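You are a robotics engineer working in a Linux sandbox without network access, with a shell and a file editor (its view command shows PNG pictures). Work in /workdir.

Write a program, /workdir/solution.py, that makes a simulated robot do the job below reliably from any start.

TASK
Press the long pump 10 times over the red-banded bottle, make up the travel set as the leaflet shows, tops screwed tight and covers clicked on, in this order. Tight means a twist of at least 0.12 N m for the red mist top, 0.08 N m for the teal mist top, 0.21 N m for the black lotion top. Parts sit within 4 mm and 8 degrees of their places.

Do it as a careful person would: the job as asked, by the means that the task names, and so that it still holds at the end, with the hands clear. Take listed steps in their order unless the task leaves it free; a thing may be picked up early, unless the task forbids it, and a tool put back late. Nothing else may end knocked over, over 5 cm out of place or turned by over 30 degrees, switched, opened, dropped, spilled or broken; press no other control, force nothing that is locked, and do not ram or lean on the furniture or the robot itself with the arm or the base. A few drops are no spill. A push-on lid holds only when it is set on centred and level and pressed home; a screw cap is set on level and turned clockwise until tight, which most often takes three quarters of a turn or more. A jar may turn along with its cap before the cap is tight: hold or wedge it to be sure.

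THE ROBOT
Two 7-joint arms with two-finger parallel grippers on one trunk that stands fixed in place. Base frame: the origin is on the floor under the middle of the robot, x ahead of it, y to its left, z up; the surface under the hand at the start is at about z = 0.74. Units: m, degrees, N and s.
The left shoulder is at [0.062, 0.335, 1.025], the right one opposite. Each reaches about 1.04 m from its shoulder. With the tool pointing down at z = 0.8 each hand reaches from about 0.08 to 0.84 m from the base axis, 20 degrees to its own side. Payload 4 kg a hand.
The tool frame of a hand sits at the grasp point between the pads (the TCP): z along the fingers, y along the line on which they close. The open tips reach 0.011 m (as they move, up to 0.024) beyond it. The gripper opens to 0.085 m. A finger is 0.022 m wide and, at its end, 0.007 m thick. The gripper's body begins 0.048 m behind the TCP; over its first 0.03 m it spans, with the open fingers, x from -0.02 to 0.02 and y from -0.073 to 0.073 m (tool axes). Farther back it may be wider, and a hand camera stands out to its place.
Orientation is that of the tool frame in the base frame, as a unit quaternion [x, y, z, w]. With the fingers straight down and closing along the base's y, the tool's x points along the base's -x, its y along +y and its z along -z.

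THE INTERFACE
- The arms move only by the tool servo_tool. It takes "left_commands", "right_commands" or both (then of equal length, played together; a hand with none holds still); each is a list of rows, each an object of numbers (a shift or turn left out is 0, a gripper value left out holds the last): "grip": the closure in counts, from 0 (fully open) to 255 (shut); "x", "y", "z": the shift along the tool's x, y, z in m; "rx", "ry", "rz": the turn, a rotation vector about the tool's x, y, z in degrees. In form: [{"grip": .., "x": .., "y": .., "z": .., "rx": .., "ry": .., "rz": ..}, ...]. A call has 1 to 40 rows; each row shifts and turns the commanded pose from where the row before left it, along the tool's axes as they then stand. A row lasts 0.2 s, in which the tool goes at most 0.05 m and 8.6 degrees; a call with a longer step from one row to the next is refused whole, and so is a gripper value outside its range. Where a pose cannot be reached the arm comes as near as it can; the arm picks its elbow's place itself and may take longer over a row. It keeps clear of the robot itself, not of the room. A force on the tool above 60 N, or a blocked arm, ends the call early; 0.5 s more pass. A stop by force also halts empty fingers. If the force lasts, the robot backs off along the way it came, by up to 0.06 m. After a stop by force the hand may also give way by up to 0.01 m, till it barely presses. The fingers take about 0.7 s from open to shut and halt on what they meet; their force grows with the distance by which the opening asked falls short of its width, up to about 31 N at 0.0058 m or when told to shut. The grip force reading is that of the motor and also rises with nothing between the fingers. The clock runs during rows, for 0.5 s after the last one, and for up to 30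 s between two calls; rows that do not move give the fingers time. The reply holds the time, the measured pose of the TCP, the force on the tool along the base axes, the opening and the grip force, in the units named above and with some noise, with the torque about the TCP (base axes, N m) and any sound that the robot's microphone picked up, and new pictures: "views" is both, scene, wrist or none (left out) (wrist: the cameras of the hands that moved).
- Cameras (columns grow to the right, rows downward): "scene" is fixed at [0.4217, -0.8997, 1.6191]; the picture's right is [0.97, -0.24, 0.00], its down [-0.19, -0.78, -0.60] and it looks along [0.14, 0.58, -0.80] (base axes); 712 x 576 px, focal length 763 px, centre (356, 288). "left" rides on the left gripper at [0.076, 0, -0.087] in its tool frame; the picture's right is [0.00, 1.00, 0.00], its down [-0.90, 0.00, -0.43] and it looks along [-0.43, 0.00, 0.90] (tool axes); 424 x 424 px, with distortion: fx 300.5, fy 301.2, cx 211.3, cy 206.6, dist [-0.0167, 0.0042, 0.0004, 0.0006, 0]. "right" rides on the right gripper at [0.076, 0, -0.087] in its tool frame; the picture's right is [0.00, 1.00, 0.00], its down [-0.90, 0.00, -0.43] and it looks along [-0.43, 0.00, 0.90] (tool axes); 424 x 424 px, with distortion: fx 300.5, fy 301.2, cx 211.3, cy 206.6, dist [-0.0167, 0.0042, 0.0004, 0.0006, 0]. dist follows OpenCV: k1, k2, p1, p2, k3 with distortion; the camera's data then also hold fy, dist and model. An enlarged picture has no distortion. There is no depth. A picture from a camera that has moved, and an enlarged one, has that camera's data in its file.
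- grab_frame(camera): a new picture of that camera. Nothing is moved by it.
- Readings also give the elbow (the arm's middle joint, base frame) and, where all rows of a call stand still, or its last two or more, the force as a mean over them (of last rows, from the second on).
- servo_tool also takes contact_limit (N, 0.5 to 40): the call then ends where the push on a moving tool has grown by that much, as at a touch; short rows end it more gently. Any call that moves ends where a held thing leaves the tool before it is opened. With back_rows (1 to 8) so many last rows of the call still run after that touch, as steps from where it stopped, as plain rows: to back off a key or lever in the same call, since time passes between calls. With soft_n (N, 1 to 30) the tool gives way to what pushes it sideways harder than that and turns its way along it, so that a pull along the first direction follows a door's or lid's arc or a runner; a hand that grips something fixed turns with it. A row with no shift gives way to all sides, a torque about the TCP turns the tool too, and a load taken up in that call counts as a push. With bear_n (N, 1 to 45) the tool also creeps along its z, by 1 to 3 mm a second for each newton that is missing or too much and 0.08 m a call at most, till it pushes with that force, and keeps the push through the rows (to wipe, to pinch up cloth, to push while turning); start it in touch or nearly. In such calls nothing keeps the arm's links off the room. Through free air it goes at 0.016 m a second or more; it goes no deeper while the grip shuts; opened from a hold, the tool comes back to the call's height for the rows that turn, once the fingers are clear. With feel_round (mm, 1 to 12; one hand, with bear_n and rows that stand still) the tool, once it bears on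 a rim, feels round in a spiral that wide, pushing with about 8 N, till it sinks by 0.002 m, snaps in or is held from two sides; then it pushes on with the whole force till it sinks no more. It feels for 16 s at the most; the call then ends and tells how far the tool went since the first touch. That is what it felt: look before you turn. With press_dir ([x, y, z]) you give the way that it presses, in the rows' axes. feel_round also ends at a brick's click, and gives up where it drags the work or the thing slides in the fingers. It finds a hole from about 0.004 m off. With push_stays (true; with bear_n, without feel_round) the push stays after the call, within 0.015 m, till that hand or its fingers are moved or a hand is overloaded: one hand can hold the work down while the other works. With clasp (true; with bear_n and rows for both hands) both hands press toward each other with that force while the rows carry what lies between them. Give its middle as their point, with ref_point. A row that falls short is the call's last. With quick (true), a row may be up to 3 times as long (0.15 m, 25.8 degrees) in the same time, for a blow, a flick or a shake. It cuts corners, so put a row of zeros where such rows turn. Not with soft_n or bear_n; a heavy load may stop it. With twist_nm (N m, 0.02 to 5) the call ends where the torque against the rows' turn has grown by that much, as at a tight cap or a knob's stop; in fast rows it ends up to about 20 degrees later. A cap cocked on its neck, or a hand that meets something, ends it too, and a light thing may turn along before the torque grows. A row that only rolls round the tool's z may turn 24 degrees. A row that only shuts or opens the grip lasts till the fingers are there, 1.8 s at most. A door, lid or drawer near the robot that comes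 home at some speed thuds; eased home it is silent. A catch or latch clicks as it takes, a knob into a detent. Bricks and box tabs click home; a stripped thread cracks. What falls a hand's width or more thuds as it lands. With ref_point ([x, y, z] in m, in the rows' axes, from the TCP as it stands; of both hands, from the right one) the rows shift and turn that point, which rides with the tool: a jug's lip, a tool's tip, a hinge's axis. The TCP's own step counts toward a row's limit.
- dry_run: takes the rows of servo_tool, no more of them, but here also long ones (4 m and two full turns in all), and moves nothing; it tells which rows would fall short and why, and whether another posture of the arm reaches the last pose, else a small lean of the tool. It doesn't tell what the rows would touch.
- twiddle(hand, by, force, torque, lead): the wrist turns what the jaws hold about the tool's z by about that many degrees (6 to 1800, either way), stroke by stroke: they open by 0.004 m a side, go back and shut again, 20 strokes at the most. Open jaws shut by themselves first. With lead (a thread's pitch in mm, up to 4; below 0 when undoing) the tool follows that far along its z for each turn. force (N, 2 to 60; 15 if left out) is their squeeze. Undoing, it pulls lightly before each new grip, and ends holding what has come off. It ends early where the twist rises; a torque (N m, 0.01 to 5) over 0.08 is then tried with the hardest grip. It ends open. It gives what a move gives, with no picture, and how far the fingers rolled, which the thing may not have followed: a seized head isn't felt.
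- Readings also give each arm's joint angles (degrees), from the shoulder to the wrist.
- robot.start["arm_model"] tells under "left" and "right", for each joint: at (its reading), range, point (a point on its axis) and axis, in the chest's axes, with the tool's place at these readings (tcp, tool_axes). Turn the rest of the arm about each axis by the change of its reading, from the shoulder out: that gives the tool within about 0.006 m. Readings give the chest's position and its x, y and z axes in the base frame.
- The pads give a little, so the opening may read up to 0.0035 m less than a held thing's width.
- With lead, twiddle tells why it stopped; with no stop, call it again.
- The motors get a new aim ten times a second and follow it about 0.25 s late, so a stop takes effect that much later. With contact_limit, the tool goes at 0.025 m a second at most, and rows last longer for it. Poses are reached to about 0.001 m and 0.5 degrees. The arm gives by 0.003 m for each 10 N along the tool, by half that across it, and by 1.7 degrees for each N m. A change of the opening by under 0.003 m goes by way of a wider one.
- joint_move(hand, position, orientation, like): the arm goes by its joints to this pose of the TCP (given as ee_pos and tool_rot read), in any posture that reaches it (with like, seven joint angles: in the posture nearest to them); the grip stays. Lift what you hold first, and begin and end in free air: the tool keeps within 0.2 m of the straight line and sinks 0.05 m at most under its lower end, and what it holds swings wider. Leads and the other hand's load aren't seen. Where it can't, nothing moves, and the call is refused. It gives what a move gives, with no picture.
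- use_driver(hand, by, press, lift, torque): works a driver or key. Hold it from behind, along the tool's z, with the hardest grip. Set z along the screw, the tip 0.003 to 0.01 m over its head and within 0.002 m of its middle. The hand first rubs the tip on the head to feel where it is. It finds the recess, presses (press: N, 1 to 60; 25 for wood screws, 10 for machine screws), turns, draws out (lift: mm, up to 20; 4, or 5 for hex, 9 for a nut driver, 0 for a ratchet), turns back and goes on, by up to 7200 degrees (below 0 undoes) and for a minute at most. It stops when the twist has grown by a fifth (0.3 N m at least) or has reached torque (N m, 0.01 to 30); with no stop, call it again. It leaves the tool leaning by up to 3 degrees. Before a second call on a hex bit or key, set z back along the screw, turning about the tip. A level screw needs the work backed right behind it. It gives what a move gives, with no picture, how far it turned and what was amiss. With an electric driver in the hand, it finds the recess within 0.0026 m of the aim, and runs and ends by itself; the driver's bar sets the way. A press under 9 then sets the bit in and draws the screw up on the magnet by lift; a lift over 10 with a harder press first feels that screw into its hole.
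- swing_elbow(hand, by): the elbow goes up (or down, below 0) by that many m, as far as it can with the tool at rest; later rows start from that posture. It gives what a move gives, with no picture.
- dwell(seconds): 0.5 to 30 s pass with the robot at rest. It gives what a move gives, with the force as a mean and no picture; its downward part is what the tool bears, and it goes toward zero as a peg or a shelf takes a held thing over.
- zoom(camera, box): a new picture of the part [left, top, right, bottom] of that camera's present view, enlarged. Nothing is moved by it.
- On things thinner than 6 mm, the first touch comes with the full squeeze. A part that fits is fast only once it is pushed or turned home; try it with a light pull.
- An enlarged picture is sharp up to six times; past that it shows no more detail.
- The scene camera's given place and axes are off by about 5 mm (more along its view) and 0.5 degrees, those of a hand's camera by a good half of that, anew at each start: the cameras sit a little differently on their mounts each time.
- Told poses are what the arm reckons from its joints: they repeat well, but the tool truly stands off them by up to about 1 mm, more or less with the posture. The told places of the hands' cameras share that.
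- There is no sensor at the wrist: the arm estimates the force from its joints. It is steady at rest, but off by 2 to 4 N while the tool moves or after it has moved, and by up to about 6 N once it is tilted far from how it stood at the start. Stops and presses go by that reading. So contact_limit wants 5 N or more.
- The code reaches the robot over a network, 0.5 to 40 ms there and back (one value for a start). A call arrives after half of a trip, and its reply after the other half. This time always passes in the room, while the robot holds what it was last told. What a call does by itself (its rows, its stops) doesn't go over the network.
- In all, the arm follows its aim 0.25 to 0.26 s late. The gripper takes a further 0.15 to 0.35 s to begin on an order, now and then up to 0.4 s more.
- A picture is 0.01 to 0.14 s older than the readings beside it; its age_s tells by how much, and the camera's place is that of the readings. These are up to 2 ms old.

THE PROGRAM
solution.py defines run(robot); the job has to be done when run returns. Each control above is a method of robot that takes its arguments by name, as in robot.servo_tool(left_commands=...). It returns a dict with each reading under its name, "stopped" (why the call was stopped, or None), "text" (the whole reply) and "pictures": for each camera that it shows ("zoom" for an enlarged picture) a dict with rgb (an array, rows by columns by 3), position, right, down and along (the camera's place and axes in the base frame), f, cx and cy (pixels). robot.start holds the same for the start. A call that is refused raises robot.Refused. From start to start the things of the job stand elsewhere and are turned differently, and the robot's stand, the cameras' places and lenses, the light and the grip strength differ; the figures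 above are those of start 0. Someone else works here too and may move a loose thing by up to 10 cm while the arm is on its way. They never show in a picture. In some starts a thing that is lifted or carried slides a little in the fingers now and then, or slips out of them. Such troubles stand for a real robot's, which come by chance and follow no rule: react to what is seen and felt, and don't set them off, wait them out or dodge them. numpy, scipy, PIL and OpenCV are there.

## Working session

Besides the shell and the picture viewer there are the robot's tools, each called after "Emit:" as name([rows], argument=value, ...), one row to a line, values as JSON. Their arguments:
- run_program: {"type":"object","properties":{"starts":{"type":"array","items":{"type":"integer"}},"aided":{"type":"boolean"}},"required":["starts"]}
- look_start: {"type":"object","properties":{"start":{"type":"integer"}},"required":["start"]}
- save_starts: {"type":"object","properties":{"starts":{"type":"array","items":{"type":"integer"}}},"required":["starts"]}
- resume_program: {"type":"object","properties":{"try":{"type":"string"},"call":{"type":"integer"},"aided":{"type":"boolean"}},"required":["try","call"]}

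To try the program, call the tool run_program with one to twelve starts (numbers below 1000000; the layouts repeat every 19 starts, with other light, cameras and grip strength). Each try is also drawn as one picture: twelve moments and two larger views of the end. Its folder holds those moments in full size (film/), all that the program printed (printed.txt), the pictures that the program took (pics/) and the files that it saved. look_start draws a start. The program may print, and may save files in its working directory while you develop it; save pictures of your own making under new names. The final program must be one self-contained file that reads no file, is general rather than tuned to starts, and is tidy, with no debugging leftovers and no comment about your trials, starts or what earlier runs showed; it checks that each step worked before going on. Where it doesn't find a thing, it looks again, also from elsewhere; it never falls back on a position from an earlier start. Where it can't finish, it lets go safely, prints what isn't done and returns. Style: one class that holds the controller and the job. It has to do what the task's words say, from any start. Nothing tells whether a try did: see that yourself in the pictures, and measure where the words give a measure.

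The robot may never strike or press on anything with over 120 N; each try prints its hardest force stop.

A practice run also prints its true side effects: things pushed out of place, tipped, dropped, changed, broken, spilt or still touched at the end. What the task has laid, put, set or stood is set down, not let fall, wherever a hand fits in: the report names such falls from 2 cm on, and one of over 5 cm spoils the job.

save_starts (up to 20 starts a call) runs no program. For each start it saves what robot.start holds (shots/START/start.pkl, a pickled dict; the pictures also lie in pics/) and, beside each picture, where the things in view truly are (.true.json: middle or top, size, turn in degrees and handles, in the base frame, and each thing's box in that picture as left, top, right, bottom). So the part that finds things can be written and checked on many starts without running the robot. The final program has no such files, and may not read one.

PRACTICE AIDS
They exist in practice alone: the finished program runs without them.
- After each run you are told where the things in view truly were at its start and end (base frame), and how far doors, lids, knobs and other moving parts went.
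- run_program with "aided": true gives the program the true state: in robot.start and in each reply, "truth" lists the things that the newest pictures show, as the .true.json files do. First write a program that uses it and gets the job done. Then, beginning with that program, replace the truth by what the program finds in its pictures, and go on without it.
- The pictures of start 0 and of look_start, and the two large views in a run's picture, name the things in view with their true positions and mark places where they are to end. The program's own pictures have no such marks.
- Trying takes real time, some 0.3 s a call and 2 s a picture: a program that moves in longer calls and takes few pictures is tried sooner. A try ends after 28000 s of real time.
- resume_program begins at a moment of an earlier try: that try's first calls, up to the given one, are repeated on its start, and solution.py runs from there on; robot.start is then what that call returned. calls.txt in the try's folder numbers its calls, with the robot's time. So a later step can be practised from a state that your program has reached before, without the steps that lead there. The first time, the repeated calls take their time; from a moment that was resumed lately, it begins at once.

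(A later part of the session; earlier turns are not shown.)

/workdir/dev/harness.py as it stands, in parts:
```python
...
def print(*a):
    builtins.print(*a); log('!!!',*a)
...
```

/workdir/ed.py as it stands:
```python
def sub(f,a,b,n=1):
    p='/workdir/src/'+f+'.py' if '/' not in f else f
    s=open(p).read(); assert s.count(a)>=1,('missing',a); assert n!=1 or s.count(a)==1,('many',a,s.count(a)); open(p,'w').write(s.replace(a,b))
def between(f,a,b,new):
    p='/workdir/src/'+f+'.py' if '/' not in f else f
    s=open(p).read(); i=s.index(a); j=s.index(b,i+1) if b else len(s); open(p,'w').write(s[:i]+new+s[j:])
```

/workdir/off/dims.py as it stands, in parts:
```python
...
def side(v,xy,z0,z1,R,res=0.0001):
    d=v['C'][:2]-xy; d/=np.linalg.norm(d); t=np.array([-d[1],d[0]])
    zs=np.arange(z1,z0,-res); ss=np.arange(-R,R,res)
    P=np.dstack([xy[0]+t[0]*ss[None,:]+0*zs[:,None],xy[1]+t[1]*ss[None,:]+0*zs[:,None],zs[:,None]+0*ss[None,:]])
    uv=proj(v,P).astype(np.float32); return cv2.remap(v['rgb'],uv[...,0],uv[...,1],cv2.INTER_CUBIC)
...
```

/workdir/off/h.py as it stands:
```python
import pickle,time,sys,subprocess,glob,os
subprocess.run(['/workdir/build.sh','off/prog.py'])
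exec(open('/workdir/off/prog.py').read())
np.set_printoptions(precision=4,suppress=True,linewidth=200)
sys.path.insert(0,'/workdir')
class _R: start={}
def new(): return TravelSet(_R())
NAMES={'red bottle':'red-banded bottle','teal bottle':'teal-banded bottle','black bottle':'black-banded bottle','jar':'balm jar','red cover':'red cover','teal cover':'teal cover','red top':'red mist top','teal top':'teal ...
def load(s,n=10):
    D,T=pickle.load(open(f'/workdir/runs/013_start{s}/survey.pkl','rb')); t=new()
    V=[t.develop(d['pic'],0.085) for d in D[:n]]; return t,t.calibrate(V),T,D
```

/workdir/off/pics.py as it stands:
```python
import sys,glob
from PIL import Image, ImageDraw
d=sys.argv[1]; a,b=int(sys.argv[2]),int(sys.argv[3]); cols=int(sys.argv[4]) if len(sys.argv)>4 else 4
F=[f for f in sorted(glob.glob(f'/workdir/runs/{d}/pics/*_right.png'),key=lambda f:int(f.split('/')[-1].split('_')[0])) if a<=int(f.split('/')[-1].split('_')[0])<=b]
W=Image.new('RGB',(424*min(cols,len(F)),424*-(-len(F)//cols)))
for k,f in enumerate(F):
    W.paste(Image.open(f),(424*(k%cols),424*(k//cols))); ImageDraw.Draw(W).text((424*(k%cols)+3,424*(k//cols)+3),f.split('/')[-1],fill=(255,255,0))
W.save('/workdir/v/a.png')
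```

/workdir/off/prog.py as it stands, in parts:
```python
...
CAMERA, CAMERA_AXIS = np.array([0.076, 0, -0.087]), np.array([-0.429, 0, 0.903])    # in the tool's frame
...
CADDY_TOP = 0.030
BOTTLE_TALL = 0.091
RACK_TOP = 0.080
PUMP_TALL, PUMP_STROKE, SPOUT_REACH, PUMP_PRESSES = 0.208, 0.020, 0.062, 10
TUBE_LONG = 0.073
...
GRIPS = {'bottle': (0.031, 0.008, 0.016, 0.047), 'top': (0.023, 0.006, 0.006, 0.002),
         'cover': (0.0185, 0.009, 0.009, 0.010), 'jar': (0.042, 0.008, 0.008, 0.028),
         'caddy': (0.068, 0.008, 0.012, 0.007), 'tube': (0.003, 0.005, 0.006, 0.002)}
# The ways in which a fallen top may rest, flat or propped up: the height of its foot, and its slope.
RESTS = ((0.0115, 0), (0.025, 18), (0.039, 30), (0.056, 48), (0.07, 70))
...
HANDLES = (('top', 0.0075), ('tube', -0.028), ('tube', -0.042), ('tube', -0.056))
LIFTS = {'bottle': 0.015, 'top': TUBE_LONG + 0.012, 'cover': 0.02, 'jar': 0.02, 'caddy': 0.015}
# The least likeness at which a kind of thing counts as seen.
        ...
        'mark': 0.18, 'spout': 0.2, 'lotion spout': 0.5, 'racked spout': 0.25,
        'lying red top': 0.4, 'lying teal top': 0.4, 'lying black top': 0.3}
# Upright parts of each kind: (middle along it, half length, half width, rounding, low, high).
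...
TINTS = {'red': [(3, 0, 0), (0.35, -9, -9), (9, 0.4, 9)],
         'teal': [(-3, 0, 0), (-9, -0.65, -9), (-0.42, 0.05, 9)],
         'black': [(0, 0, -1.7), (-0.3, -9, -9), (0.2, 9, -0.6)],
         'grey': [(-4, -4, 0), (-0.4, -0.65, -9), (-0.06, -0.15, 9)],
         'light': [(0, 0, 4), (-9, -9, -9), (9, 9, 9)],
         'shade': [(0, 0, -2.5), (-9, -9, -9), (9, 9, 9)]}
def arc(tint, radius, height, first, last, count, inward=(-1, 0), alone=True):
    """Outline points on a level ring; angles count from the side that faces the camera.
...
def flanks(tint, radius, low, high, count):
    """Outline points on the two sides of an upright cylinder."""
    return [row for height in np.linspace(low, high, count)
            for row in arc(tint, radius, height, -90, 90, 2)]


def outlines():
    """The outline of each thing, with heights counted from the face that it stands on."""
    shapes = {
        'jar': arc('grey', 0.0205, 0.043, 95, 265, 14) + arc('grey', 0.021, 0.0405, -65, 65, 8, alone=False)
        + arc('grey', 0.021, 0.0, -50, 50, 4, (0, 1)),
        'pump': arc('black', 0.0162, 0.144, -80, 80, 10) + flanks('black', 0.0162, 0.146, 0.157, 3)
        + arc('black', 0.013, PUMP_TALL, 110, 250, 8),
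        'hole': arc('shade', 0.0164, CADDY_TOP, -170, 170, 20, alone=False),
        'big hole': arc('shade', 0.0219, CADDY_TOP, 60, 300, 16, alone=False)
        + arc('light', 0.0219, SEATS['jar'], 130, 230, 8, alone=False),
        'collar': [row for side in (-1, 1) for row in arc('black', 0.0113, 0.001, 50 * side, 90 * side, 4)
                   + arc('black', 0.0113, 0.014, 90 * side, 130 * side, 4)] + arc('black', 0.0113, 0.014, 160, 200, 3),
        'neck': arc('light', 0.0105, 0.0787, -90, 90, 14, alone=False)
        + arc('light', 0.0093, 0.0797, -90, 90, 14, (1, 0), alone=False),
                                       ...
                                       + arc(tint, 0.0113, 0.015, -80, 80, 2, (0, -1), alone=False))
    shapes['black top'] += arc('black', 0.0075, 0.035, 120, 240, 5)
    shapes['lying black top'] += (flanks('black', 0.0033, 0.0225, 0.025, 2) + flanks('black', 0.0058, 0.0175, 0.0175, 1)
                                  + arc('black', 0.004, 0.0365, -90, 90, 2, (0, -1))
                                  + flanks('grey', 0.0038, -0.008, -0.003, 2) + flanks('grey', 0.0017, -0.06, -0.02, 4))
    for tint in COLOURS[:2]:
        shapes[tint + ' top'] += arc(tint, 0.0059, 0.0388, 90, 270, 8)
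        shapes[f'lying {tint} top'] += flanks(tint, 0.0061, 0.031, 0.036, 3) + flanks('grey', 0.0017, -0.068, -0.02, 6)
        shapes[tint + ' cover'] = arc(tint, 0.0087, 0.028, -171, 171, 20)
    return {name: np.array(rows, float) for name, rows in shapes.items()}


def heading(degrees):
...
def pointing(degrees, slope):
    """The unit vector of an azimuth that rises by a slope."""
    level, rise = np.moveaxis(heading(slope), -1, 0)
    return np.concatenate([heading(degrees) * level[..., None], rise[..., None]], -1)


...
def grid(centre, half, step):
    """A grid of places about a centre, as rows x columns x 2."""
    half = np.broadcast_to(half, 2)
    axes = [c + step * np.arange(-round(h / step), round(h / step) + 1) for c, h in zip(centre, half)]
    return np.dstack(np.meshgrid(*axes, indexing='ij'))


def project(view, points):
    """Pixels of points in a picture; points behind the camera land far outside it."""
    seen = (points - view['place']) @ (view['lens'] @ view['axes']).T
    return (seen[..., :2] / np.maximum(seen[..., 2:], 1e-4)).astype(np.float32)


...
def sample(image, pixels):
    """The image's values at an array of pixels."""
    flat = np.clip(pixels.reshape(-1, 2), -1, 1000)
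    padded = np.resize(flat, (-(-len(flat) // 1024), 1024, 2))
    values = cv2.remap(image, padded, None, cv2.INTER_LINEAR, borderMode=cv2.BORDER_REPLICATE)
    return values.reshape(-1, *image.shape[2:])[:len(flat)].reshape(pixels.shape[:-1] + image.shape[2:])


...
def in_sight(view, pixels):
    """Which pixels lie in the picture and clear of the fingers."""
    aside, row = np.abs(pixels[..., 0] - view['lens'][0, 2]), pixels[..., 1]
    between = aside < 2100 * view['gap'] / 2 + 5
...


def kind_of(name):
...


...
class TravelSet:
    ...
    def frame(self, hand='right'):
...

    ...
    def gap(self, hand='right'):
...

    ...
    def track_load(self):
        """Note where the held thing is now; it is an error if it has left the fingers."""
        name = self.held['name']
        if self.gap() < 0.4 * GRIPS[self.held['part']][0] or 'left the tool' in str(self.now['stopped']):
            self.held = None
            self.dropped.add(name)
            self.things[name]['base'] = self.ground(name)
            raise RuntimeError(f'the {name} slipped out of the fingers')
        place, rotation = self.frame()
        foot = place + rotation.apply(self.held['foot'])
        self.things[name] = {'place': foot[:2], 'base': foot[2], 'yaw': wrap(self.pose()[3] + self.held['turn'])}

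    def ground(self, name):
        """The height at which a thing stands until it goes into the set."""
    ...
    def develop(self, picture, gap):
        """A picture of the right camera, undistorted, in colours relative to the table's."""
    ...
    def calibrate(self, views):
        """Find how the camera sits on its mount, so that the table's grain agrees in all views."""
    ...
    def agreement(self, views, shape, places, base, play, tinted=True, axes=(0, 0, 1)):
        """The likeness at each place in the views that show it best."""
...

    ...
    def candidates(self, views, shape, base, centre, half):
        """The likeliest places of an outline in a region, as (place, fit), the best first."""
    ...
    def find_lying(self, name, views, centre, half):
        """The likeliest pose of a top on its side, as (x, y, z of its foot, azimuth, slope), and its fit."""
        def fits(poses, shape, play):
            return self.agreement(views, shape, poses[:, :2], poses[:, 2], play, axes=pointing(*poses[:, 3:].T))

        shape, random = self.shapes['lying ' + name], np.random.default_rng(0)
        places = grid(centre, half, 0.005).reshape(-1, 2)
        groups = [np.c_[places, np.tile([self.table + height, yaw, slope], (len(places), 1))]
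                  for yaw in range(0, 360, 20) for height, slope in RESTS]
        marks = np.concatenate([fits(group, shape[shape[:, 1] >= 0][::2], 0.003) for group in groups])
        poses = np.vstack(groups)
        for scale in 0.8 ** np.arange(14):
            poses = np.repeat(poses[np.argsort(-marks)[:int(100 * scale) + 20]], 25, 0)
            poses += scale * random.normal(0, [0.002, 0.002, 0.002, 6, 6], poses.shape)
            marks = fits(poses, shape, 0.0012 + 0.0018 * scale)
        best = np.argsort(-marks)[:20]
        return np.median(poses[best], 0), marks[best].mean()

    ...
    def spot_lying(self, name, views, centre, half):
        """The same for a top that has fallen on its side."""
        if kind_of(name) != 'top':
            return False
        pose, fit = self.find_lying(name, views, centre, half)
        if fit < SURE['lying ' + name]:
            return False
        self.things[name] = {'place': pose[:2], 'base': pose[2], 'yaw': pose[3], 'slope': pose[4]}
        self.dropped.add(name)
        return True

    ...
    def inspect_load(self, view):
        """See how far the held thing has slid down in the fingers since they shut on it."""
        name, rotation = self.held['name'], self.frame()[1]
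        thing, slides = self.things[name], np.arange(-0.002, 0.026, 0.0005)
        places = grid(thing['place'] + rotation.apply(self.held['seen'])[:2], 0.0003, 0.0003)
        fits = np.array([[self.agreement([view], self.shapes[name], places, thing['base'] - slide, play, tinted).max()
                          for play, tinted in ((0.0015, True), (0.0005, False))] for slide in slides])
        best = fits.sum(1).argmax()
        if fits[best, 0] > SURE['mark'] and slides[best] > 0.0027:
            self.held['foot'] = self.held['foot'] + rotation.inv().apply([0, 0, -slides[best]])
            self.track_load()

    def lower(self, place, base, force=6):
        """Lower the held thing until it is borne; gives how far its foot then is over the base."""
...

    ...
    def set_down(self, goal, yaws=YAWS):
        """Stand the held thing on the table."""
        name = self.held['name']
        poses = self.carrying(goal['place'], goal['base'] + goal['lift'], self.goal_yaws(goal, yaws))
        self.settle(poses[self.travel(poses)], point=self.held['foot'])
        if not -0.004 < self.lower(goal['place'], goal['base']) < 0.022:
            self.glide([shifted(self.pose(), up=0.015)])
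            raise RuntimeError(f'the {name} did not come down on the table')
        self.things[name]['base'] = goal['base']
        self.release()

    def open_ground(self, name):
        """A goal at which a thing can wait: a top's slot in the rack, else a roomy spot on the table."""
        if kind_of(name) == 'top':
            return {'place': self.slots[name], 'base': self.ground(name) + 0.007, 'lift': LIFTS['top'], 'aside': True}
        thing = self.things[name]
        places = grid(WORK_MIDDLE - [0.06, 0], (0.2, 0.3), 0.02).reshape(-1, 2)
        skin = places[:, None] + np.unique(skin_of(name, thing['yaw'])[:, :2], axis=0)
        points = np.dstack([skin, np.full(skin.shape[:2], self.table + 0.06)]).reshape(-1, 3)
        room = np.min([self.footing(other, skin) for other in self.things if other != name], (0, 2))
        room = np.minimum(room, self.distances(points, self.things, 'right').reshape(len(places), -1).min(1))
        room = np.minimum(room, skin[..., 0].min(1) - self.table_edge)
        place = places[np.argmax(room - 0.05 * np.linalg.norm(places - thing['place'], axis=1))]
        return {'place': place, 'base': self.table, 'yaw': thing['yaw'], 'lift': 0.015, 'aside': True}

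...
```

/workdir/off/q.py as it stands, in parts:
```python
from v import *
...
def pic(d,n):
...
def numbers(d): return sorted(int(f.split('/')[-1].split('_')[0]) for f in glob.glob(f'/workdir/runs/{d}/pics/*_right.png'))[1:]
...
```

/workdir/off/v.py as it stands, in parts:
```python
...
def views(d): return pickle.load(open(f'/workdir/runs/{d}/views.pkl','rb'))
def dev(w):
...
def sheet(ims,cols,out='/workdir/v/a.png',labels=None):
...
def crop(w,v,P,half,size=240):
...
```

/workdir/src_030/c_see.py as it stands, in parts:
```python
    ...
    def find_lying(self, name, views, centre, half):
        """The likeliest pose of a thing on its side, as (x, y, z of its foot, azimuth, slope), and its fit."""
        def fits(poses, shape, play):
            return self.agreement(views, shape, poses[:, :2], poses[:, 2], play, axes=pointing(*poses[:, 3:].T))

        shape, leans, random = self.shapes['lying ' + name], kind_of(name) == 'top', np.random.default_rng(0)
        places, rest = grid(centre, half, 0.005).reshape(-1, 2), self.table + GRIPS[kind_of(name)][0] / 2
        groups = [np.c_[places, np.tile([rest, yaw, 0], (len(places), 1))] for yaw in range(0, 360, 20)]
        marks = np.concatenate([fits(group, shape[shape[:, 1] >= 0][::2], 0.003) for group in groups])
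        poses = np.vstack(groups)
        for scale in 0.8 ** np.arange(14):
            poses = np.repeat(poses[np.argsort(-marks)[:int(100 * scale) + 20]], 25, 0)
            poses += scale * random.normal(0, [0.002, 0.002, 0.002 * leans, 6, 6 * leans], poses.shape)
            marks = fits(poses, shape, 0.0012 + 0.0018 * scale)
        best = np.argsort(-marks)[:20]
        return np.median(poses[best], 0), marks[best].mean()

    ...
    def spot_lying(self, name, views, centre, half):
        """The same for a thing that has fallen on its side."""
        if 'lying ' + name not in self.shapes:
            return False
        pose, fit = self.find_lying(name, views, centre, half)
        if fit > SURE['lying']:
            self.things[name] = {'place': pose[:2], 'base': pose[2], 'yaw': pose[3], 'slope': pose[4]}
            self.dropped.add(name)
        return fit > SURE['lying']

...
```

View /workdir/v/a.png

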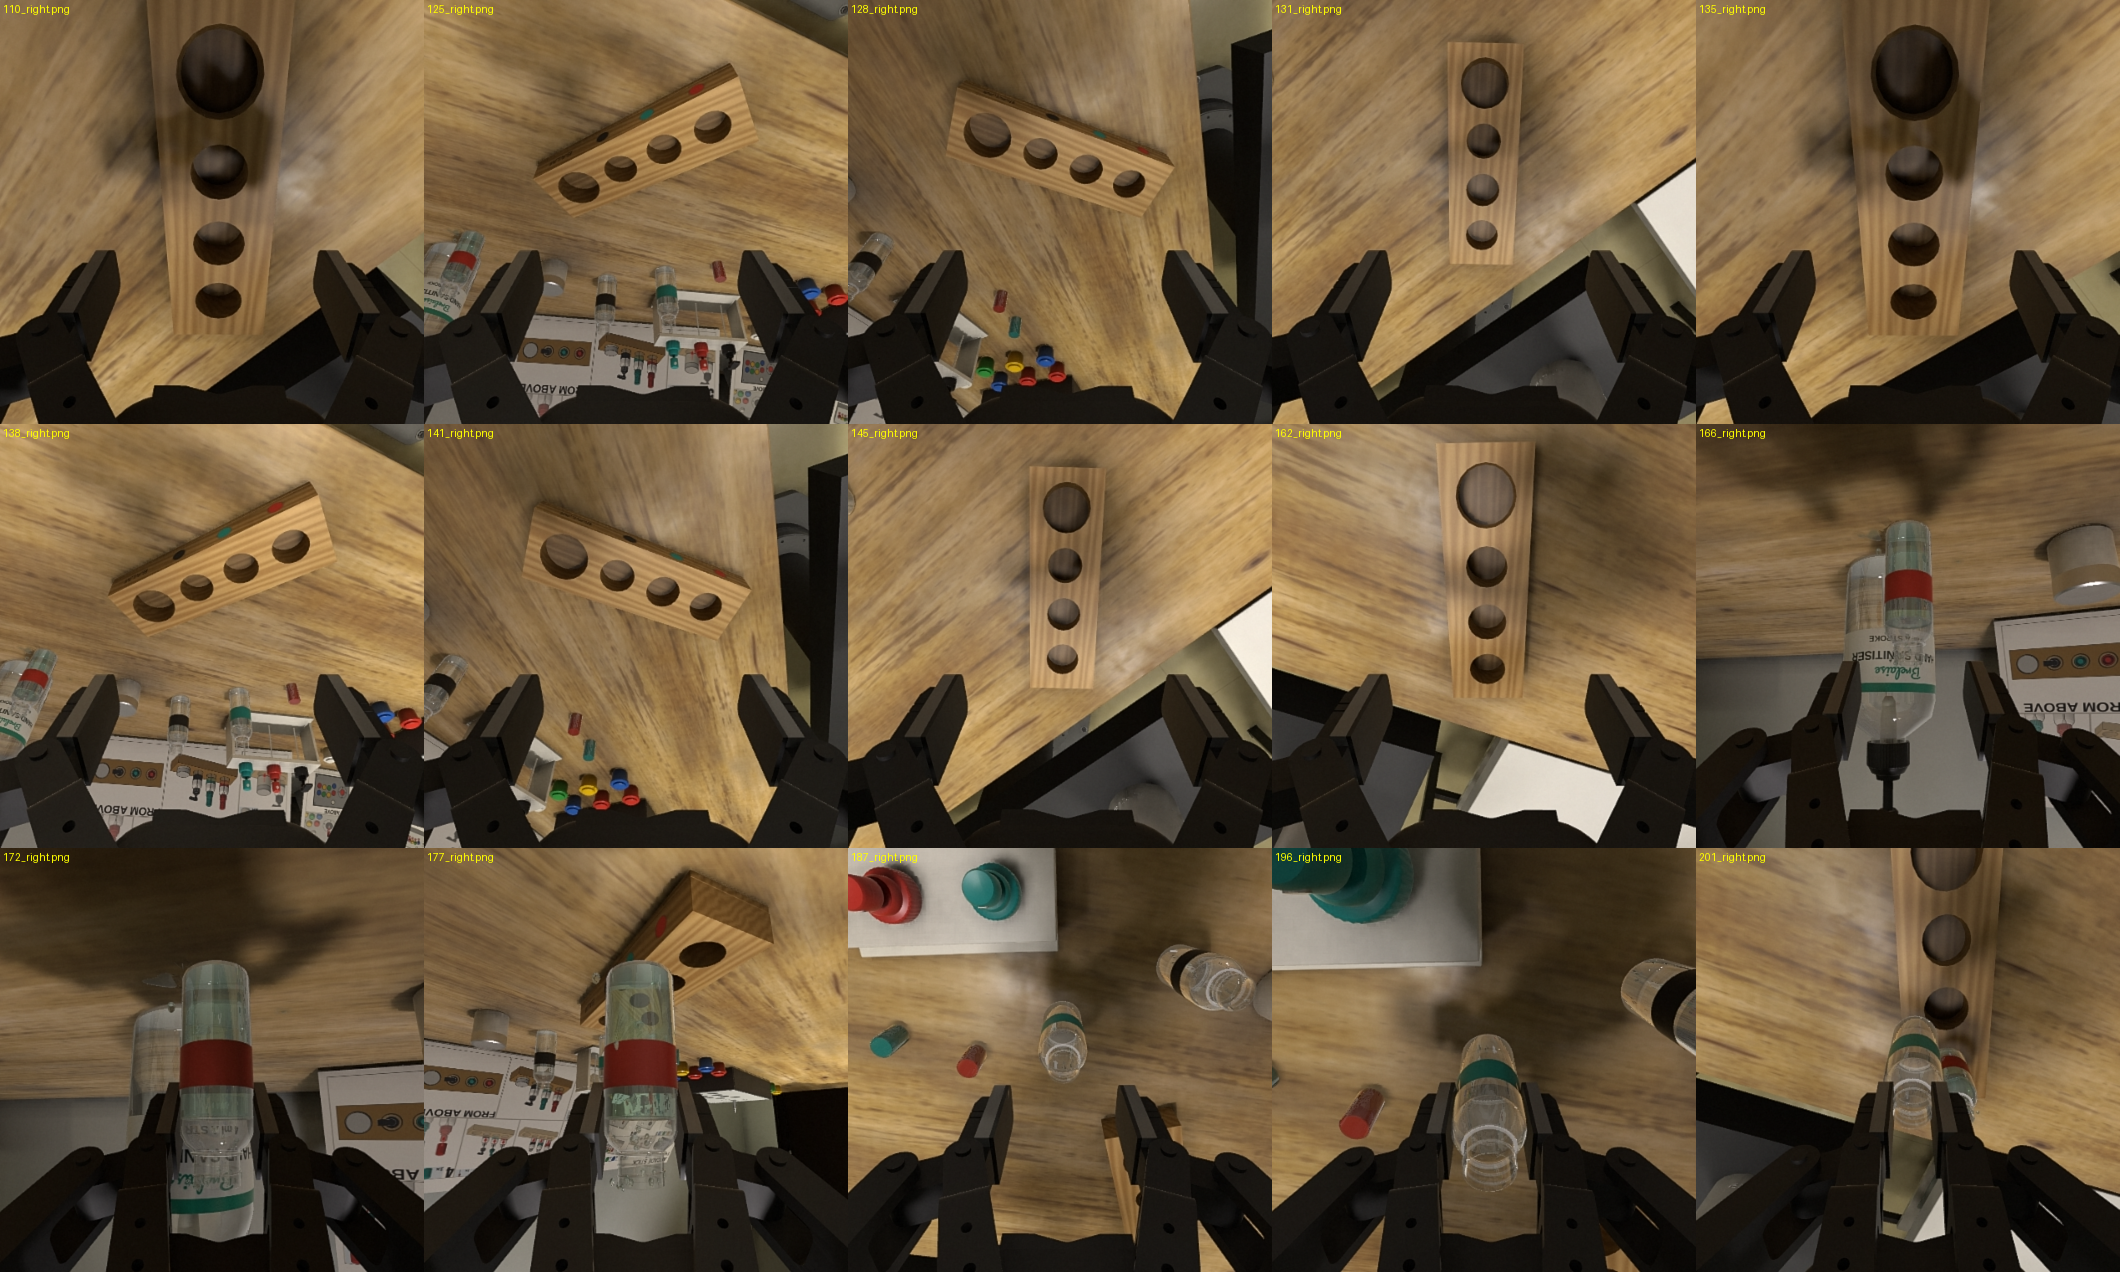

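```bash
cd /workdir; export PYTHONPATH=$PYTHONPATH:off OMP_NUM_THREADS=1; cat > off/q2.py <<'E'
from q import *
d='034_start89'; t=new(); V=t.calibrate([t.develop(pic(d,n),0.085) for n in numbers(d)[:11]])
def tool(p):
    A=np.array([p['right'],p['down'],p['along']]); B=np.array([[0,1,0],[-0.903,0,-0.429],[-0.429,0,0.903]])
    R=Rotation.from_matrix(A.T@B); return np.array(p['position'])-R.apply(CAMERA),R
name='teal bottle'; p=pic(d,196); P,R=tool(p); v=t.develop(p,0.03)
place,fit=t.candidates([v],t.shapes[name],t.table,np.array([.572,-.313]),0.008)[0]; print(place,fit,P)
foot=R.inv().apply(np.r_[place,t.table]-P)
for n in (201,206,213,230,237):
    p=pic(d,n); P,R=tool(p); v=t.develop(p,0.021); f=P+R.apply(foot); slides=np.arange(-0.002,0.046,0.001)
    for half in (0.0003,0.002):
        places=grid(f[:2],half,0.0003 if half<0.001 else 0.001)
        fits=np.array([[t.agreement([v],t.shapes[name],places,f[2]-s,play,tinted).max() for play,tinted in ((0.0015,True),(0.0005,False))] for s in slides])
        b=fits.sum(1).argmax(); print(n,f,half,slides[b].round(4),fits[b])
E
python3 off/q2.py; python3 off/pics.py 034_start89 196 247 5
```

```text
[ 0.5728 -0.3126] 0.5507779082216719 [ 0.5728 -0.3123  0.8099]
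201 [ 0.3447 -0.4298  0.8222] 0.0003 0.034 [0.268  0.3674]
201 [ 0.3447 -0.4298  0.8222] 0.002 0.037 [0.2861 0.3675]
206 [ 0.3437 -0.4306  0.8206] 0.0003 0.034 [0.3113 0.3468]
206 [ 0.3437 -0.4306  0.8206] 0.002 0.031 [0.2921 0.3733]
213 [ 0.3355 -0.4221  0.8204] 0.0003 0.028 [-0.0029  0.1922]
213 [ 0.3355 -0.4221  0.8204] 0.002 0.032 [0.0471 0.226 ]
230 [ 0.3543 -0.4579  0.8199] 0.0003 0.025 [0.0542 0.301 ]
230 [ 0.3543 -0.4579  0.8199] 0.002 0.028 [0.1183 0.3289]
237 [ 0.3534 -0.457   0.8216] 0.0003 0.039 [-0.1211  0.0894]
237 [ 0.3534 -0.457   0.8216] 0.002 0.043 [-0.0326  0.0945]
```

View /workdir/v/a.png

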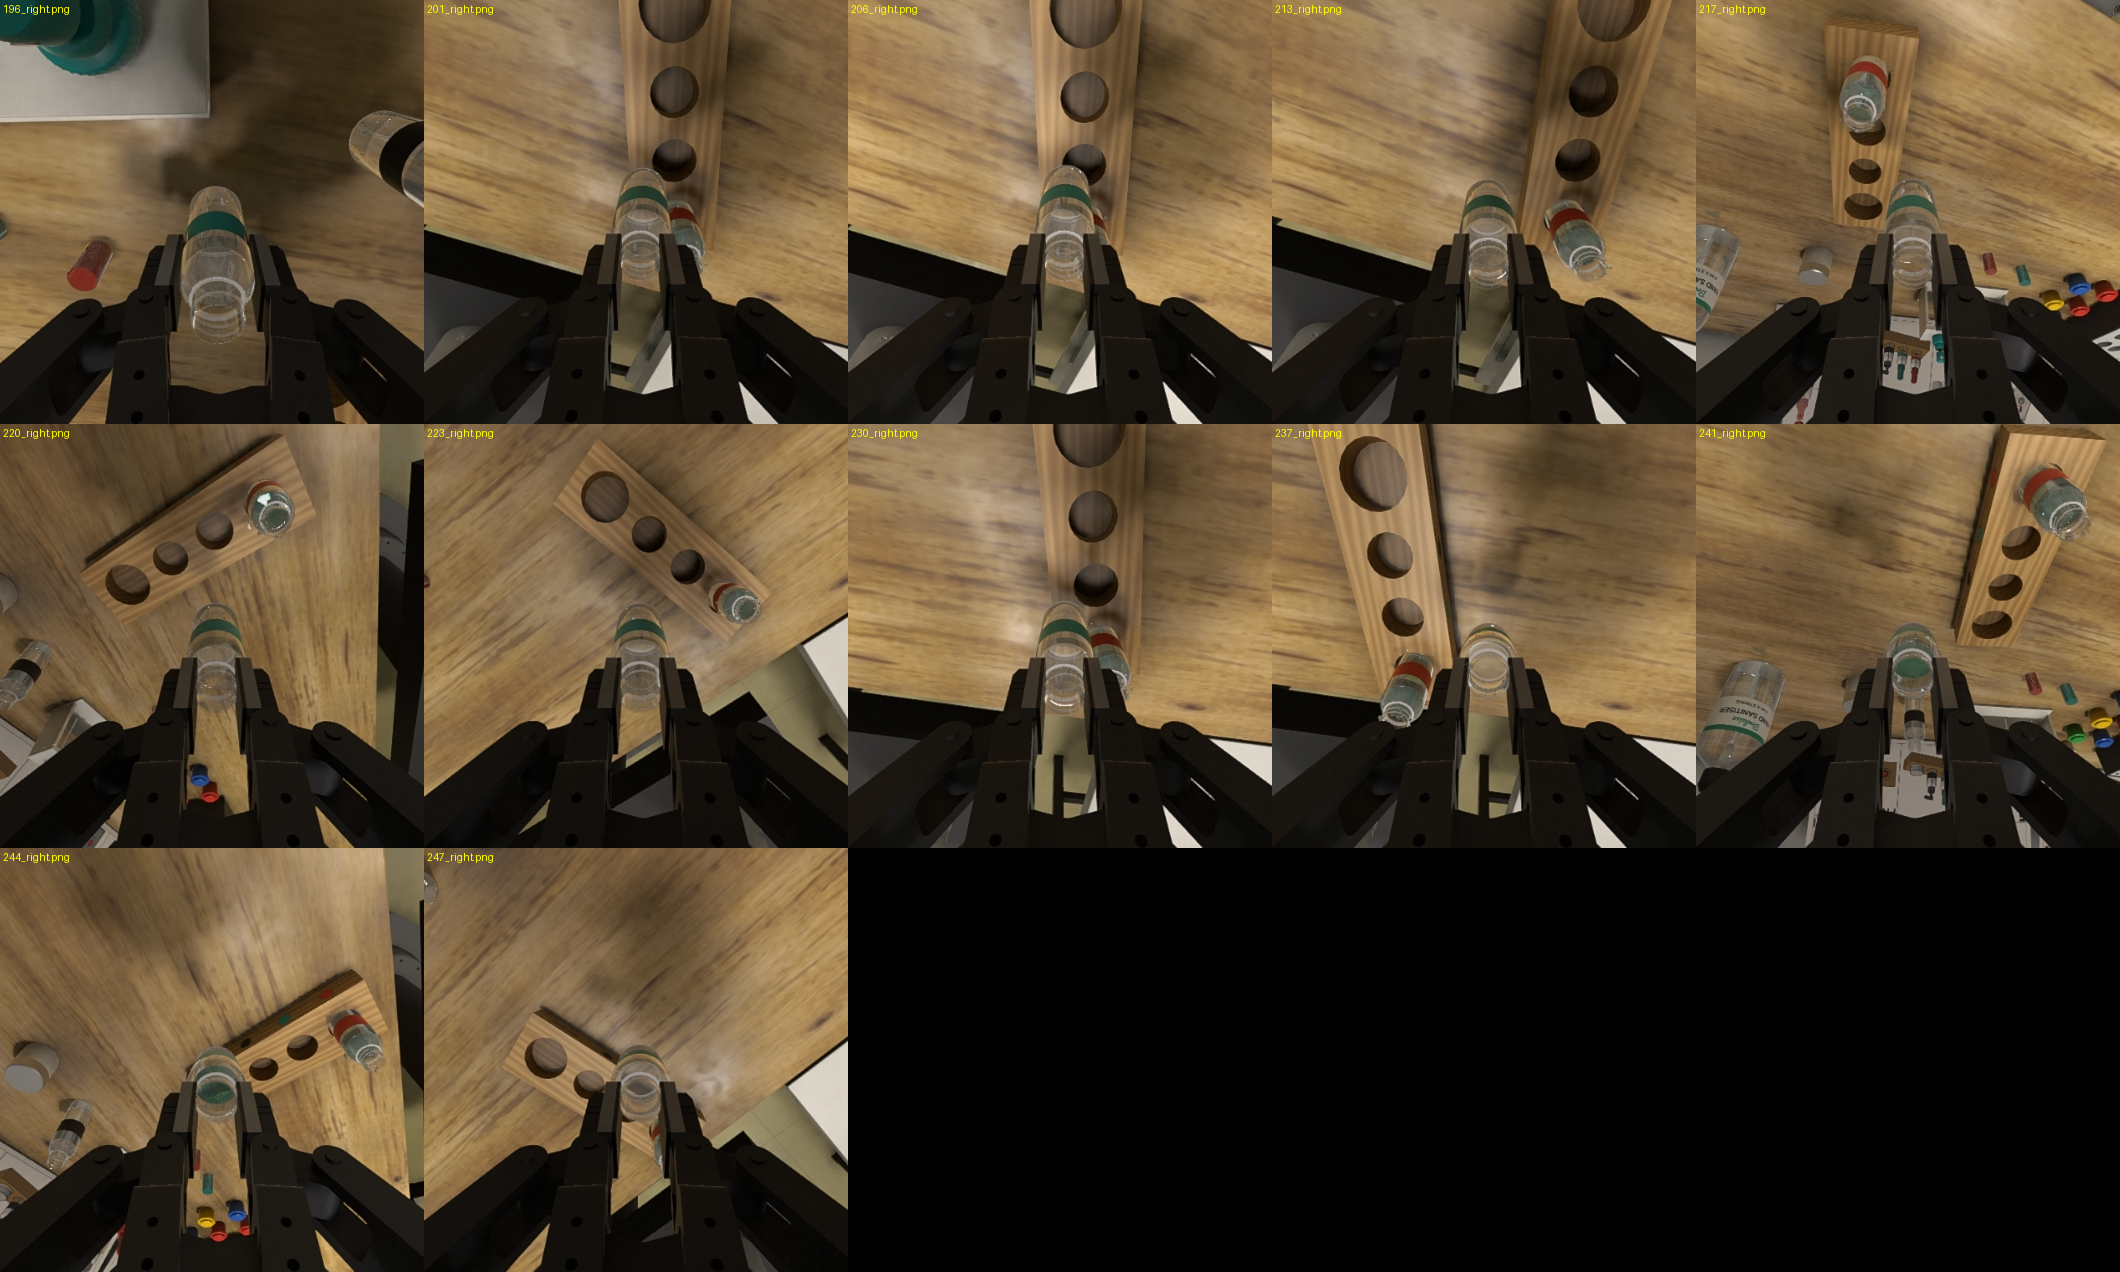

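```bash
cd /workdir; export PYTHONPATH=$PYTHONPATH:off OMP_NUM_THREADS=1; python3 - <<'E'
from ed import *
# slides
sub('d_job',"np.arange(-0.002, 0.026, 0.0005)","np.arange(-0.002, SLIDES[kind_of(name)], 0.0005)")
sub('a_head',"LIFTS = {","""# How far each kind of thing can slide down in the fingers and still be held.
SLIDES = {'bottle': 0.042, 'top': 0.034, 'cover': 0.018, 'jar': 0.016}
LIFTS = {""")
sub('b_move',"""        place, rotation = self.frame()
        foot = place + rotation.apply(self.held['foot'])
""","""        place, rotation = self.frame()
        if self.held['part'] == 'bottle' and self.gap() < GRIPS['neck'][0] + 0.003:
            self.held.update(part='neck', foot=self.held['foot'] + rotation.inv().apply([0, 0, -NECK_SLIDE]))
        foot = place + rotation.apply(self.held['foot'])
""")
sub('a_head',"BOTTLE_TALL = 0.091\n","BOTTLE_TALL = 0.091\nNECK_SLIDE = 0.031                      # how far a bottle has slid once the fingers shut on its neck\n")
sub('a_head',"""'tube': (0.003, 0.005, 0.006, 0.002)}""","""'tube': (0.003, 0.005, 0.006, 0.002),
         'neck': (0.021, 0.013, 0.016, 0.078), 'ends': (0.043, 0.008, 0.008, 0.002)}""")
sub('d_job',"""        if not -0.004 < self.lower(goal['place'], goal['base']) < 0.022:""","""        if not -0.004 < self.lower(goal['place'], goal['base']) < goal['lift'] + 0.007:""")
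sub('d_job',"""'yaw': thing['yaw'], 'lift': 0.015, 'aside': True}""","""'yaw': thing['yaw'], 'lift': 0.04, 'aside': True}""")
# fallen things
between('a_head',"# The ways in which a fallen top may rest","# How far each kind of thing can slide","""# The ways in which a fallen thing may rest, flat or propped up: the height of its foot, and its slope.
RESTS = {'top': [(0.0115, 0), (0.025, 18), (0.039, 30), (0.056, 48), (0.07, 70)],
         'cover': [(0.0092, 0)], 'jar': [(0.021, 0)]}
# Where it may then be gripped, in order of choice: the part, how far from the foot, and the turn from its axis.
HANDLES = {'top': [('top', 0.0075, 0), ('tube', -0.028, 0), ('tube', -0.042, 0), ('tube', -0.056, 0)],
           'cover': [('cover', 0.019, 0)], 'jar': [('jar', 0.026, 0), ('ends', 0.0215, 90)]}
""")
E
grep -n "RESTS\|HANDLES\|SLIDES" src/*.py; cat ed.py
```

```text
src/a_head.py:59:RESTS = {'top': [(0.0115, 0), (0.025, 18), (0.039, 30), (0.056, 48), (0.07, 70)],
src/a_head.py:62:HANDLES = {'top': [('top', 0.0075, 0), ('tube', -0.028, 0), ('tube', -0.042, 0), ('tube', -0.056, 0)],
src/a_head.py:65:SLIDES = {'bottle': 0.042, 'top': 0.034, 'cover': 0.018, 'jar': 0.016}
src/c_see.py:149:                  for yaw in range(0, 360, 20) for height, slope in RESTS]
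src/d_job.py:69:        base = max(middle[2] - RESTS[0][0], self.table) + 0.001
src/d_job.py:85:        for part, along in HANDLES:
src/d_job.py:129:        thing, slides = self.things[name], np.arange(-0.002, SLIDES[kind_of(name)], 0.0005)
def sub(f,a,b,n=1):
    p='/workdir/src/'+f+'.py' if '/' not in f else f
    s=open(p).read(); assert s.count(a)>=1,('missing',a); assert n!=1 or s.count(a)==1,('many',a,s.count(a)); open(p,'w').write(s.replace(a,b))
def between(f,a,b,new):
    p='/workdir/src/'+f+'.py' if '/' not in f else f
    s=open(p).read(); i=s.index(a); j=s.index(b,i+1) if b else len(s); open(p,'w').write(s[:i]+new+s[j:])
```

```bash
cd /workdir; export PYTHONPATH=$PYTHONPATH:off OMP_NUM_THREADS=1; python3 - <<'E'
from ed import *
sub('a_head',"""        'pump': arc('black', 0.0162""","""        'lying jar': flanks('grey', 0.021, 0.003, 0.028, 6) + arc('grey', 0.021, 0, -60, 60, 5, (0, 1), alone=False)
        + arc('grey', 0.021, 0.043, -25, 25, 3, (0, -1), alone=False),
        'pump': arc('black', 0.0162""")
sub('a_head',"""        shapes[tint + ' cover'] = arc(tint, 0.0087, 0.028, -171, 171, 20)
""","""        shapes[tint + ' cover'] = arc(tint, 0.0087, 0.028, -171, 171, 20)
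        shapes[f'lying {tint} cover'] = (flanks(tint, 0.0088, 0.003, 0.025, 5) + arc(tint, 0.0088, 0, -80, 80, 4, (0, 1))
                                         + arc(tint, 0.0088, 0.028, -80, 80, 4, (0, -1)))
""")
sub('a_head',"""'lying black top': 0.3}""","""'lying black top': 0.3,
        'lying red cover': 0.45, 'lying teal cover': 0.45, 'lying jar': 0.35}""")
sub('c_see','''"""The likeliest pose of a top on its side, as (x, y, z of its foot, azimuth, slope), and its fit."""''','''"""The likeliest pose of a thing on its side, as (x, y, z of its foot, azimuth, slope), and its fit."""''')
sub('c_see',"""        places = grid(centre, half, 0.005).reshape(-1, 2)
        groups = [np.c_[places, np.tile([self.table + height, yaw, slope], (len(places), 1))]
                  for yaw in range(0, 360, 20) for height, slope in RESTS]
""","""        places, rests = grid(centre, half, 0.005).reshape(-1, 2), RESTS[kind_of(name)]
        groups = [np.c_[places, np.tile([self.table + height, yaw, slope], (len(places), 1))]
                  for yaw in range(0, 360, 20) for height, slope in rests]
        spread = [0.002, 0.002, 0.002, 6, 6] if len(rests) > 1 else [0.002, 0.002, 0, 6, 0]
""")
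sub('c_see',"random.normal(0, [0.002, 0.002, 0.002, 6, 6], poses.shape)","random.normal(0, spread, poses.shape)")
sub('c_see',"""        \"\"\"The same for a top that has fallen on its side.\"\"\"
        if kind_of(name) != 'top':""","""        \"\"\"The same for a thing that has fallen on its side.\"\"\"
        if kind_of(name) not in RESTS:""")
E
cat > off/q2.py <<'E'
from q import *
# false slides with the wider range
n=0
for d in sorted(glob.glob('runs/02[47]_*')):
    V=views(d[5:])
    for i,w in enumerate(V):
        h=w['held']
        if h and h['name']!='caddy' and i and V[i-1]['held'] and not w['title'].startswith('fill') and NAMES[h['name']] in w['truth']:
            t,v=dev(w); t.now={'right_ee_pos':w['frame'][0],'right_tool_rot':w['frame'][1].as_quat()}; t.track_load=lambda:None
            f0=t.held['foot'].copy(); t.inspect_load(v); s=np.linalg.norm(t.held['foot']-f0); n+=1
            T=w['truth'][NAMES[h['name']]]; true=t.things[h['name']]['base']-T['foot_top_z'][0]-(0.073 if 'top' in h['name'] else 0)
            if s>0 or abs(true)>0.003: print(d,i,h['name'],'slide %.1f true %.1f'%(s*1000,true*1000))
print(n)
d='033_start70'; t=new(); V=t.calibrate([t.develop(pic(d,n),0.085) for n in numbers(d)[:11]])
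N=[n for n in numbers(d) if n>=562]; ims=[]
for k in (0,14,28):
    vs=[t.develop(pic(d,n),0.085) for n in N[k:k+3]]; t0=time.time()
    p,f=t.find_lying('jar',vs,np.array([.5,-.45]),0.14); print(p,f,p[:3]+0.0215*pointing(p[3],0),time.time()-t0)
    print('  upright',t.candidates(vs,t.shapes['jar'],t.table,np.array([.5,-.45]),0.14)[0])
    q=p.copy(); q[:3]+=0.043*pointing(p[3],0); q[3]+=180
    print('  flipped',t.agreement(vs,t.shapes['lying jar'],q[None,:2],q[2],0.0015,axes=pointing(q[3:4],q[4:5])))
    for n,v in zip(N[k:k+3],vs):
        im,M=crop({'pic':pic(d,n)},v,p[:3]+0.0215*pointing(p[3],0),45,280); u=project(v,p[:3]); cv2.circle(im,tuple((M@np.r_[u,1]).astype(int)),4,(255,0,0),-1); ims.append(im)
sheet(ims[:6],6)
E
python3 off/q2.py
```

```text
runs/024_start12 31 red top slide 3.0 true 0.5
runs/024_start14 40 black top slide 3.0 true 1.7
runs/024_start15 56 jar slide 4.0 true 6.3
runs/024_start15 58 jar slide 0.0 true 11.1
runs/024_start16 56 jar slide 0.0 true 4.6
runs/024_start16 58 jar slide 0.0 true 8.9
runs/024_start17 42 black top slide 3.0 true 1.3
runs/024_start18 57 jar slide 0.0 true 7.1
runs/024_start18 58 jar slide 0.0 true 11.5
runs/024_start18 59 jar slide 0.0 true 7.2
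runs/024_start18 60 jar slide 0.0 true 3.6
runs/024_start18 61 jar slide 0.0 true 6.4
runs/024_start18 63 jar slide 0.0 true 3.5
runs/024_start18 64 jar slide 0.0 true 3.7
runs/024_start18 65 jar slide 0.0 true 4.3
runs/024_start18 66 jar slide 0.0 true 4.1
runs/024_start18 67 jar slide 0.0 true 11.5
runs/024_start18 69 jar slide 0.0 true 3.8
runs/024_start28 41 red top slide 33.5 true 33.1
runs/024_start28 42 red top slide 5.0 true 6.9
runs/024_start28 43 red top slide 5.0 true 8.9
runs/024_start28 44 red top slide 9.5 true 9.0
runs/024_start28 45 red top slide 4.0 true 8.5
runs/024_start28 46 red top slide 5.5 true 7.5
runs/024_start28 47 red top slide 5.0 true 7.2
runs/024_start28 48 red top slide 6.5 true 7.4
runs/024_start28 49 red top slide 5.5 true 7.3
runs/024_start28 50 red top slide 6.0 true 7.8
runs/024_start28 51 red top slide 7.5 true 8.6
runs/024_start28 52 red top slide 7.0 true 8.1
runs/024_start28 53 red top slide 9.5 true 7.4
runs/024_start28 54 red top slide 0.0 true 7.6
runs/024_start28 55 red top slide 0.0 true 7.5
runs/024_start28 56 red top slide 9.0 true 6.9
runs/027_start38 43 black top slide 4.5 true 1.0
runs/027_start38 67 jar slide 0.0 true 3.7
runs/027_start38 68 jar slide 0.0 true 3.3
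runs/027_start38 69 jar slide 0.0 true 11.4
runs/027_start38 74 jar slide 0.0 true 3.9
runs/027_start38 76 jar slide 0.0 true 10.3
runs/027_start52 56 jar slide 0.0 true 6.9
runs/027_start52 58 jar slide 0.0 true 10.5
runs/027_start52 60 jar slide 0.0 true 6.0
runs/027_start52 62 jar slide 0.0 true 10.6
runs/027_start54 56 jar slide 0.0 true 4.6
runs/027_start54 58 jar slide 0.0 true 8.0
runs/027_start56 58 jar slide 0.0 true 5.2
runs/027_start56 59 jar slide 0.0 true 10.6
runs/027_start56 60 jar slide 0.0 true 5.8
runs/027_start56 61 jar slide 0.0 true 3.5
runs/027_start56 62 jar slide 0.0 true 6.0
runs/027_start56 64 jar slide 0.0 true 3.2
runs/027_start56 65 jar slide 0.0 true 3.2
runs/027_start56 66 jar slide 0.0 true 3.2
runs/027_start56 67 jar slide 0.0 true 8.7
runs/027_start56 68 jar slide 3.0 true 15.9
runs/027_start56 69 jar slide 0.0 true 8.4
runs/027_start56 70 jar slide 0.0 true 10.7
326
[  0.5036  -0.4045   0.7613 298.4555   0.    ] 0.6152836216630748 [ 0.5139 -0.4234  0.7613] 0.9407708644866943
  upright (array([ 0.5079, -0.4272]), 0.2554865497920053)
  flipped [0.3768]
[  0.5038  -0.4047   0.7613 298.2449   0.    ] 0.6035302489262128 [ 0.5139 -0.4236  0.7613] 0.9831607341766357
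  upright (array([ 0.5077, -0.4275]), 0.25792554270533513)
  flipped [0.3773]
[  0.5035  -0.4045   0.7613 299.4427   0.    ] 0.6324401539678208 [ 0.5141 -0.4232  0.7613] 1.014833927154541
  upright (array([ 0.508 , -0.4271]), 0.25903117229426487)
  flipped [0.3979]
```

View /workdir/v/a.png

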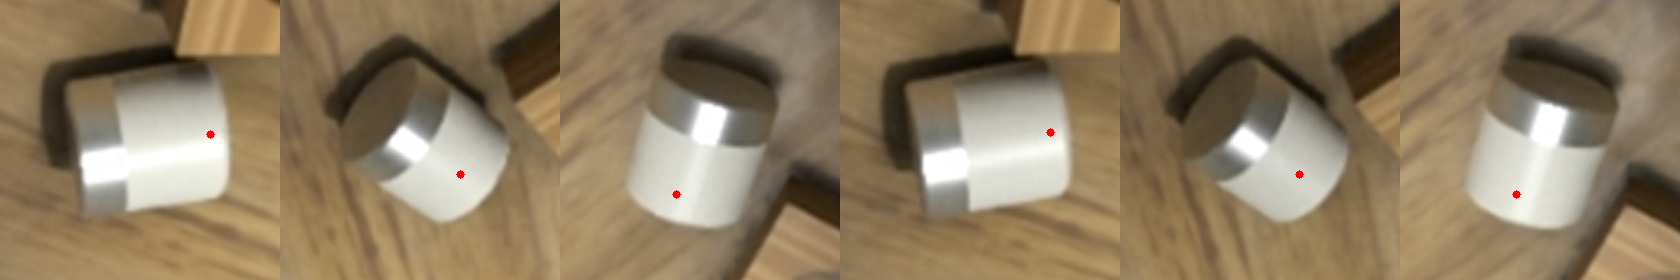

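```bash
cd /workdir; export PYTHONPATH=$PYTHONPATH:off OMP_NUM_THREADS=1; python3 - <<'E'
from ed import *
sub('a_head',"'top': 0.034,","'top': 0.038,")
E
cat > off/q2.py <<'E'
from v import *
ims=[];L=[]
for d in sorted(glob.glob('runs/028_*')+glob.glob('runs/029_*')+glob.glob('runs/030_*')):
    V=views(d[5:])
    for n in ('teal cover','red cover'):
        G={}
        for i,w in enumerate(V):
            T=w['truth'].get(NAMES[n])
            if T and T['tilt']==90 and not w['held']:
                t,v=dev(w); u=project(v,np.array(T['centre']))
                if in_sight(v,u) and np.linalg.norm(v['place']-T['centre'])<0.36: G.setdefault((tuple(T['centre']),T['yaw']),[]).append((w,v,T))
        for key,g in G.items():
            g=g[:3]
            if len(g)<2: continue
            t=dev(g[0][0])[0]; vs=[x[1] for x in g]; c=np.array(key[0])
            p,f=t.find_lying(n,vs,c[:2]+0.02,0.14); ax=pointing(p[3],0); mid=p[:3]+0.014*ax
            up=t.candidates(vs,t.shapes[n],t.table,c[:2],0.03)[0][1]
            ends=p[:3]+np.c_[[0,0.028]]*ax
            dep=np.array([sample(v['image'],project(v,ends))@TINTS[n.split()[0]][0] for v in vs]); obl=np.array([(mid-v['place'])@ax/np.linalg.norm(mid-v['place']) for v in vs])
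            print(d[5:],n,len(g),'fit %.2f up %.2f'%(f,up),'err',((mid-c)*1000).round(1),'foot-head',(dep[:,0]-dep[:,1]).round(2),'obl',obl.round(2))
            for w,v,T in g:
                im,M=crop(w,v,mid,26,170); u=project(v,p[:3]-0.005*ax); cv2.circle(im,tuple((M@np.r_[u,1]).astype(int)),3,(255,255,0),-1); ims.append(im); L.append(d[5:])
            ims+= [np.zeros((170,170,3),np.uint8)]*(3-len(g)); L+=['']*(3-len(g))
sheet(ims,9,labels=L)
E
python3 off/q2.py
```

```text
028_start10 teal cover 2 fit 0.34 up 0.29 err [-0.7 -0.5  0.7] foot-head [-1.85  1.21] obl [ 0.41 -0.51]
028_start3 teal cover 3 fit 0.48 up 0.38 err [1.5 0.3 0.5] foot-head [ 0.21  0.34 -0.41] obl [-0.01 -0.02  0.14]
028_start3 red cover 3 fit 0.47 up 0.45 err [1.3 1.6 0.5] foot-head [0.09 0.36 0.23] obl [0.04 0.02 0.49]
030_start14 teal cover 3 fit 0.47 up 0.12 err [-0.1  1.6  1. ] foot-head [ 1.64 -0.66  0.51] obl [-0.19  0.12 -0.13]
030_start14 red cover 3 fit 0.36 up 0.22 err [-1.5  1.2  1. ] foot-head [1.13 1.02 1.74] obl [-0.5  -0.58 -0.27]
030_start6 red cover 3 fit 0.43 up 0.21 err [-1.  -0.8  1.4] foot-head [ 1.19 -0.62 -0.25] obl [ 0.02  0.26 -0.06]
030_start9 red cover 3 fit 0.42 up 0.14 err [0.7 1.2 0.1] foot-head [-0.13  0.95  0.79] obl [-0.05 -0.41 -0.3 ]
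```

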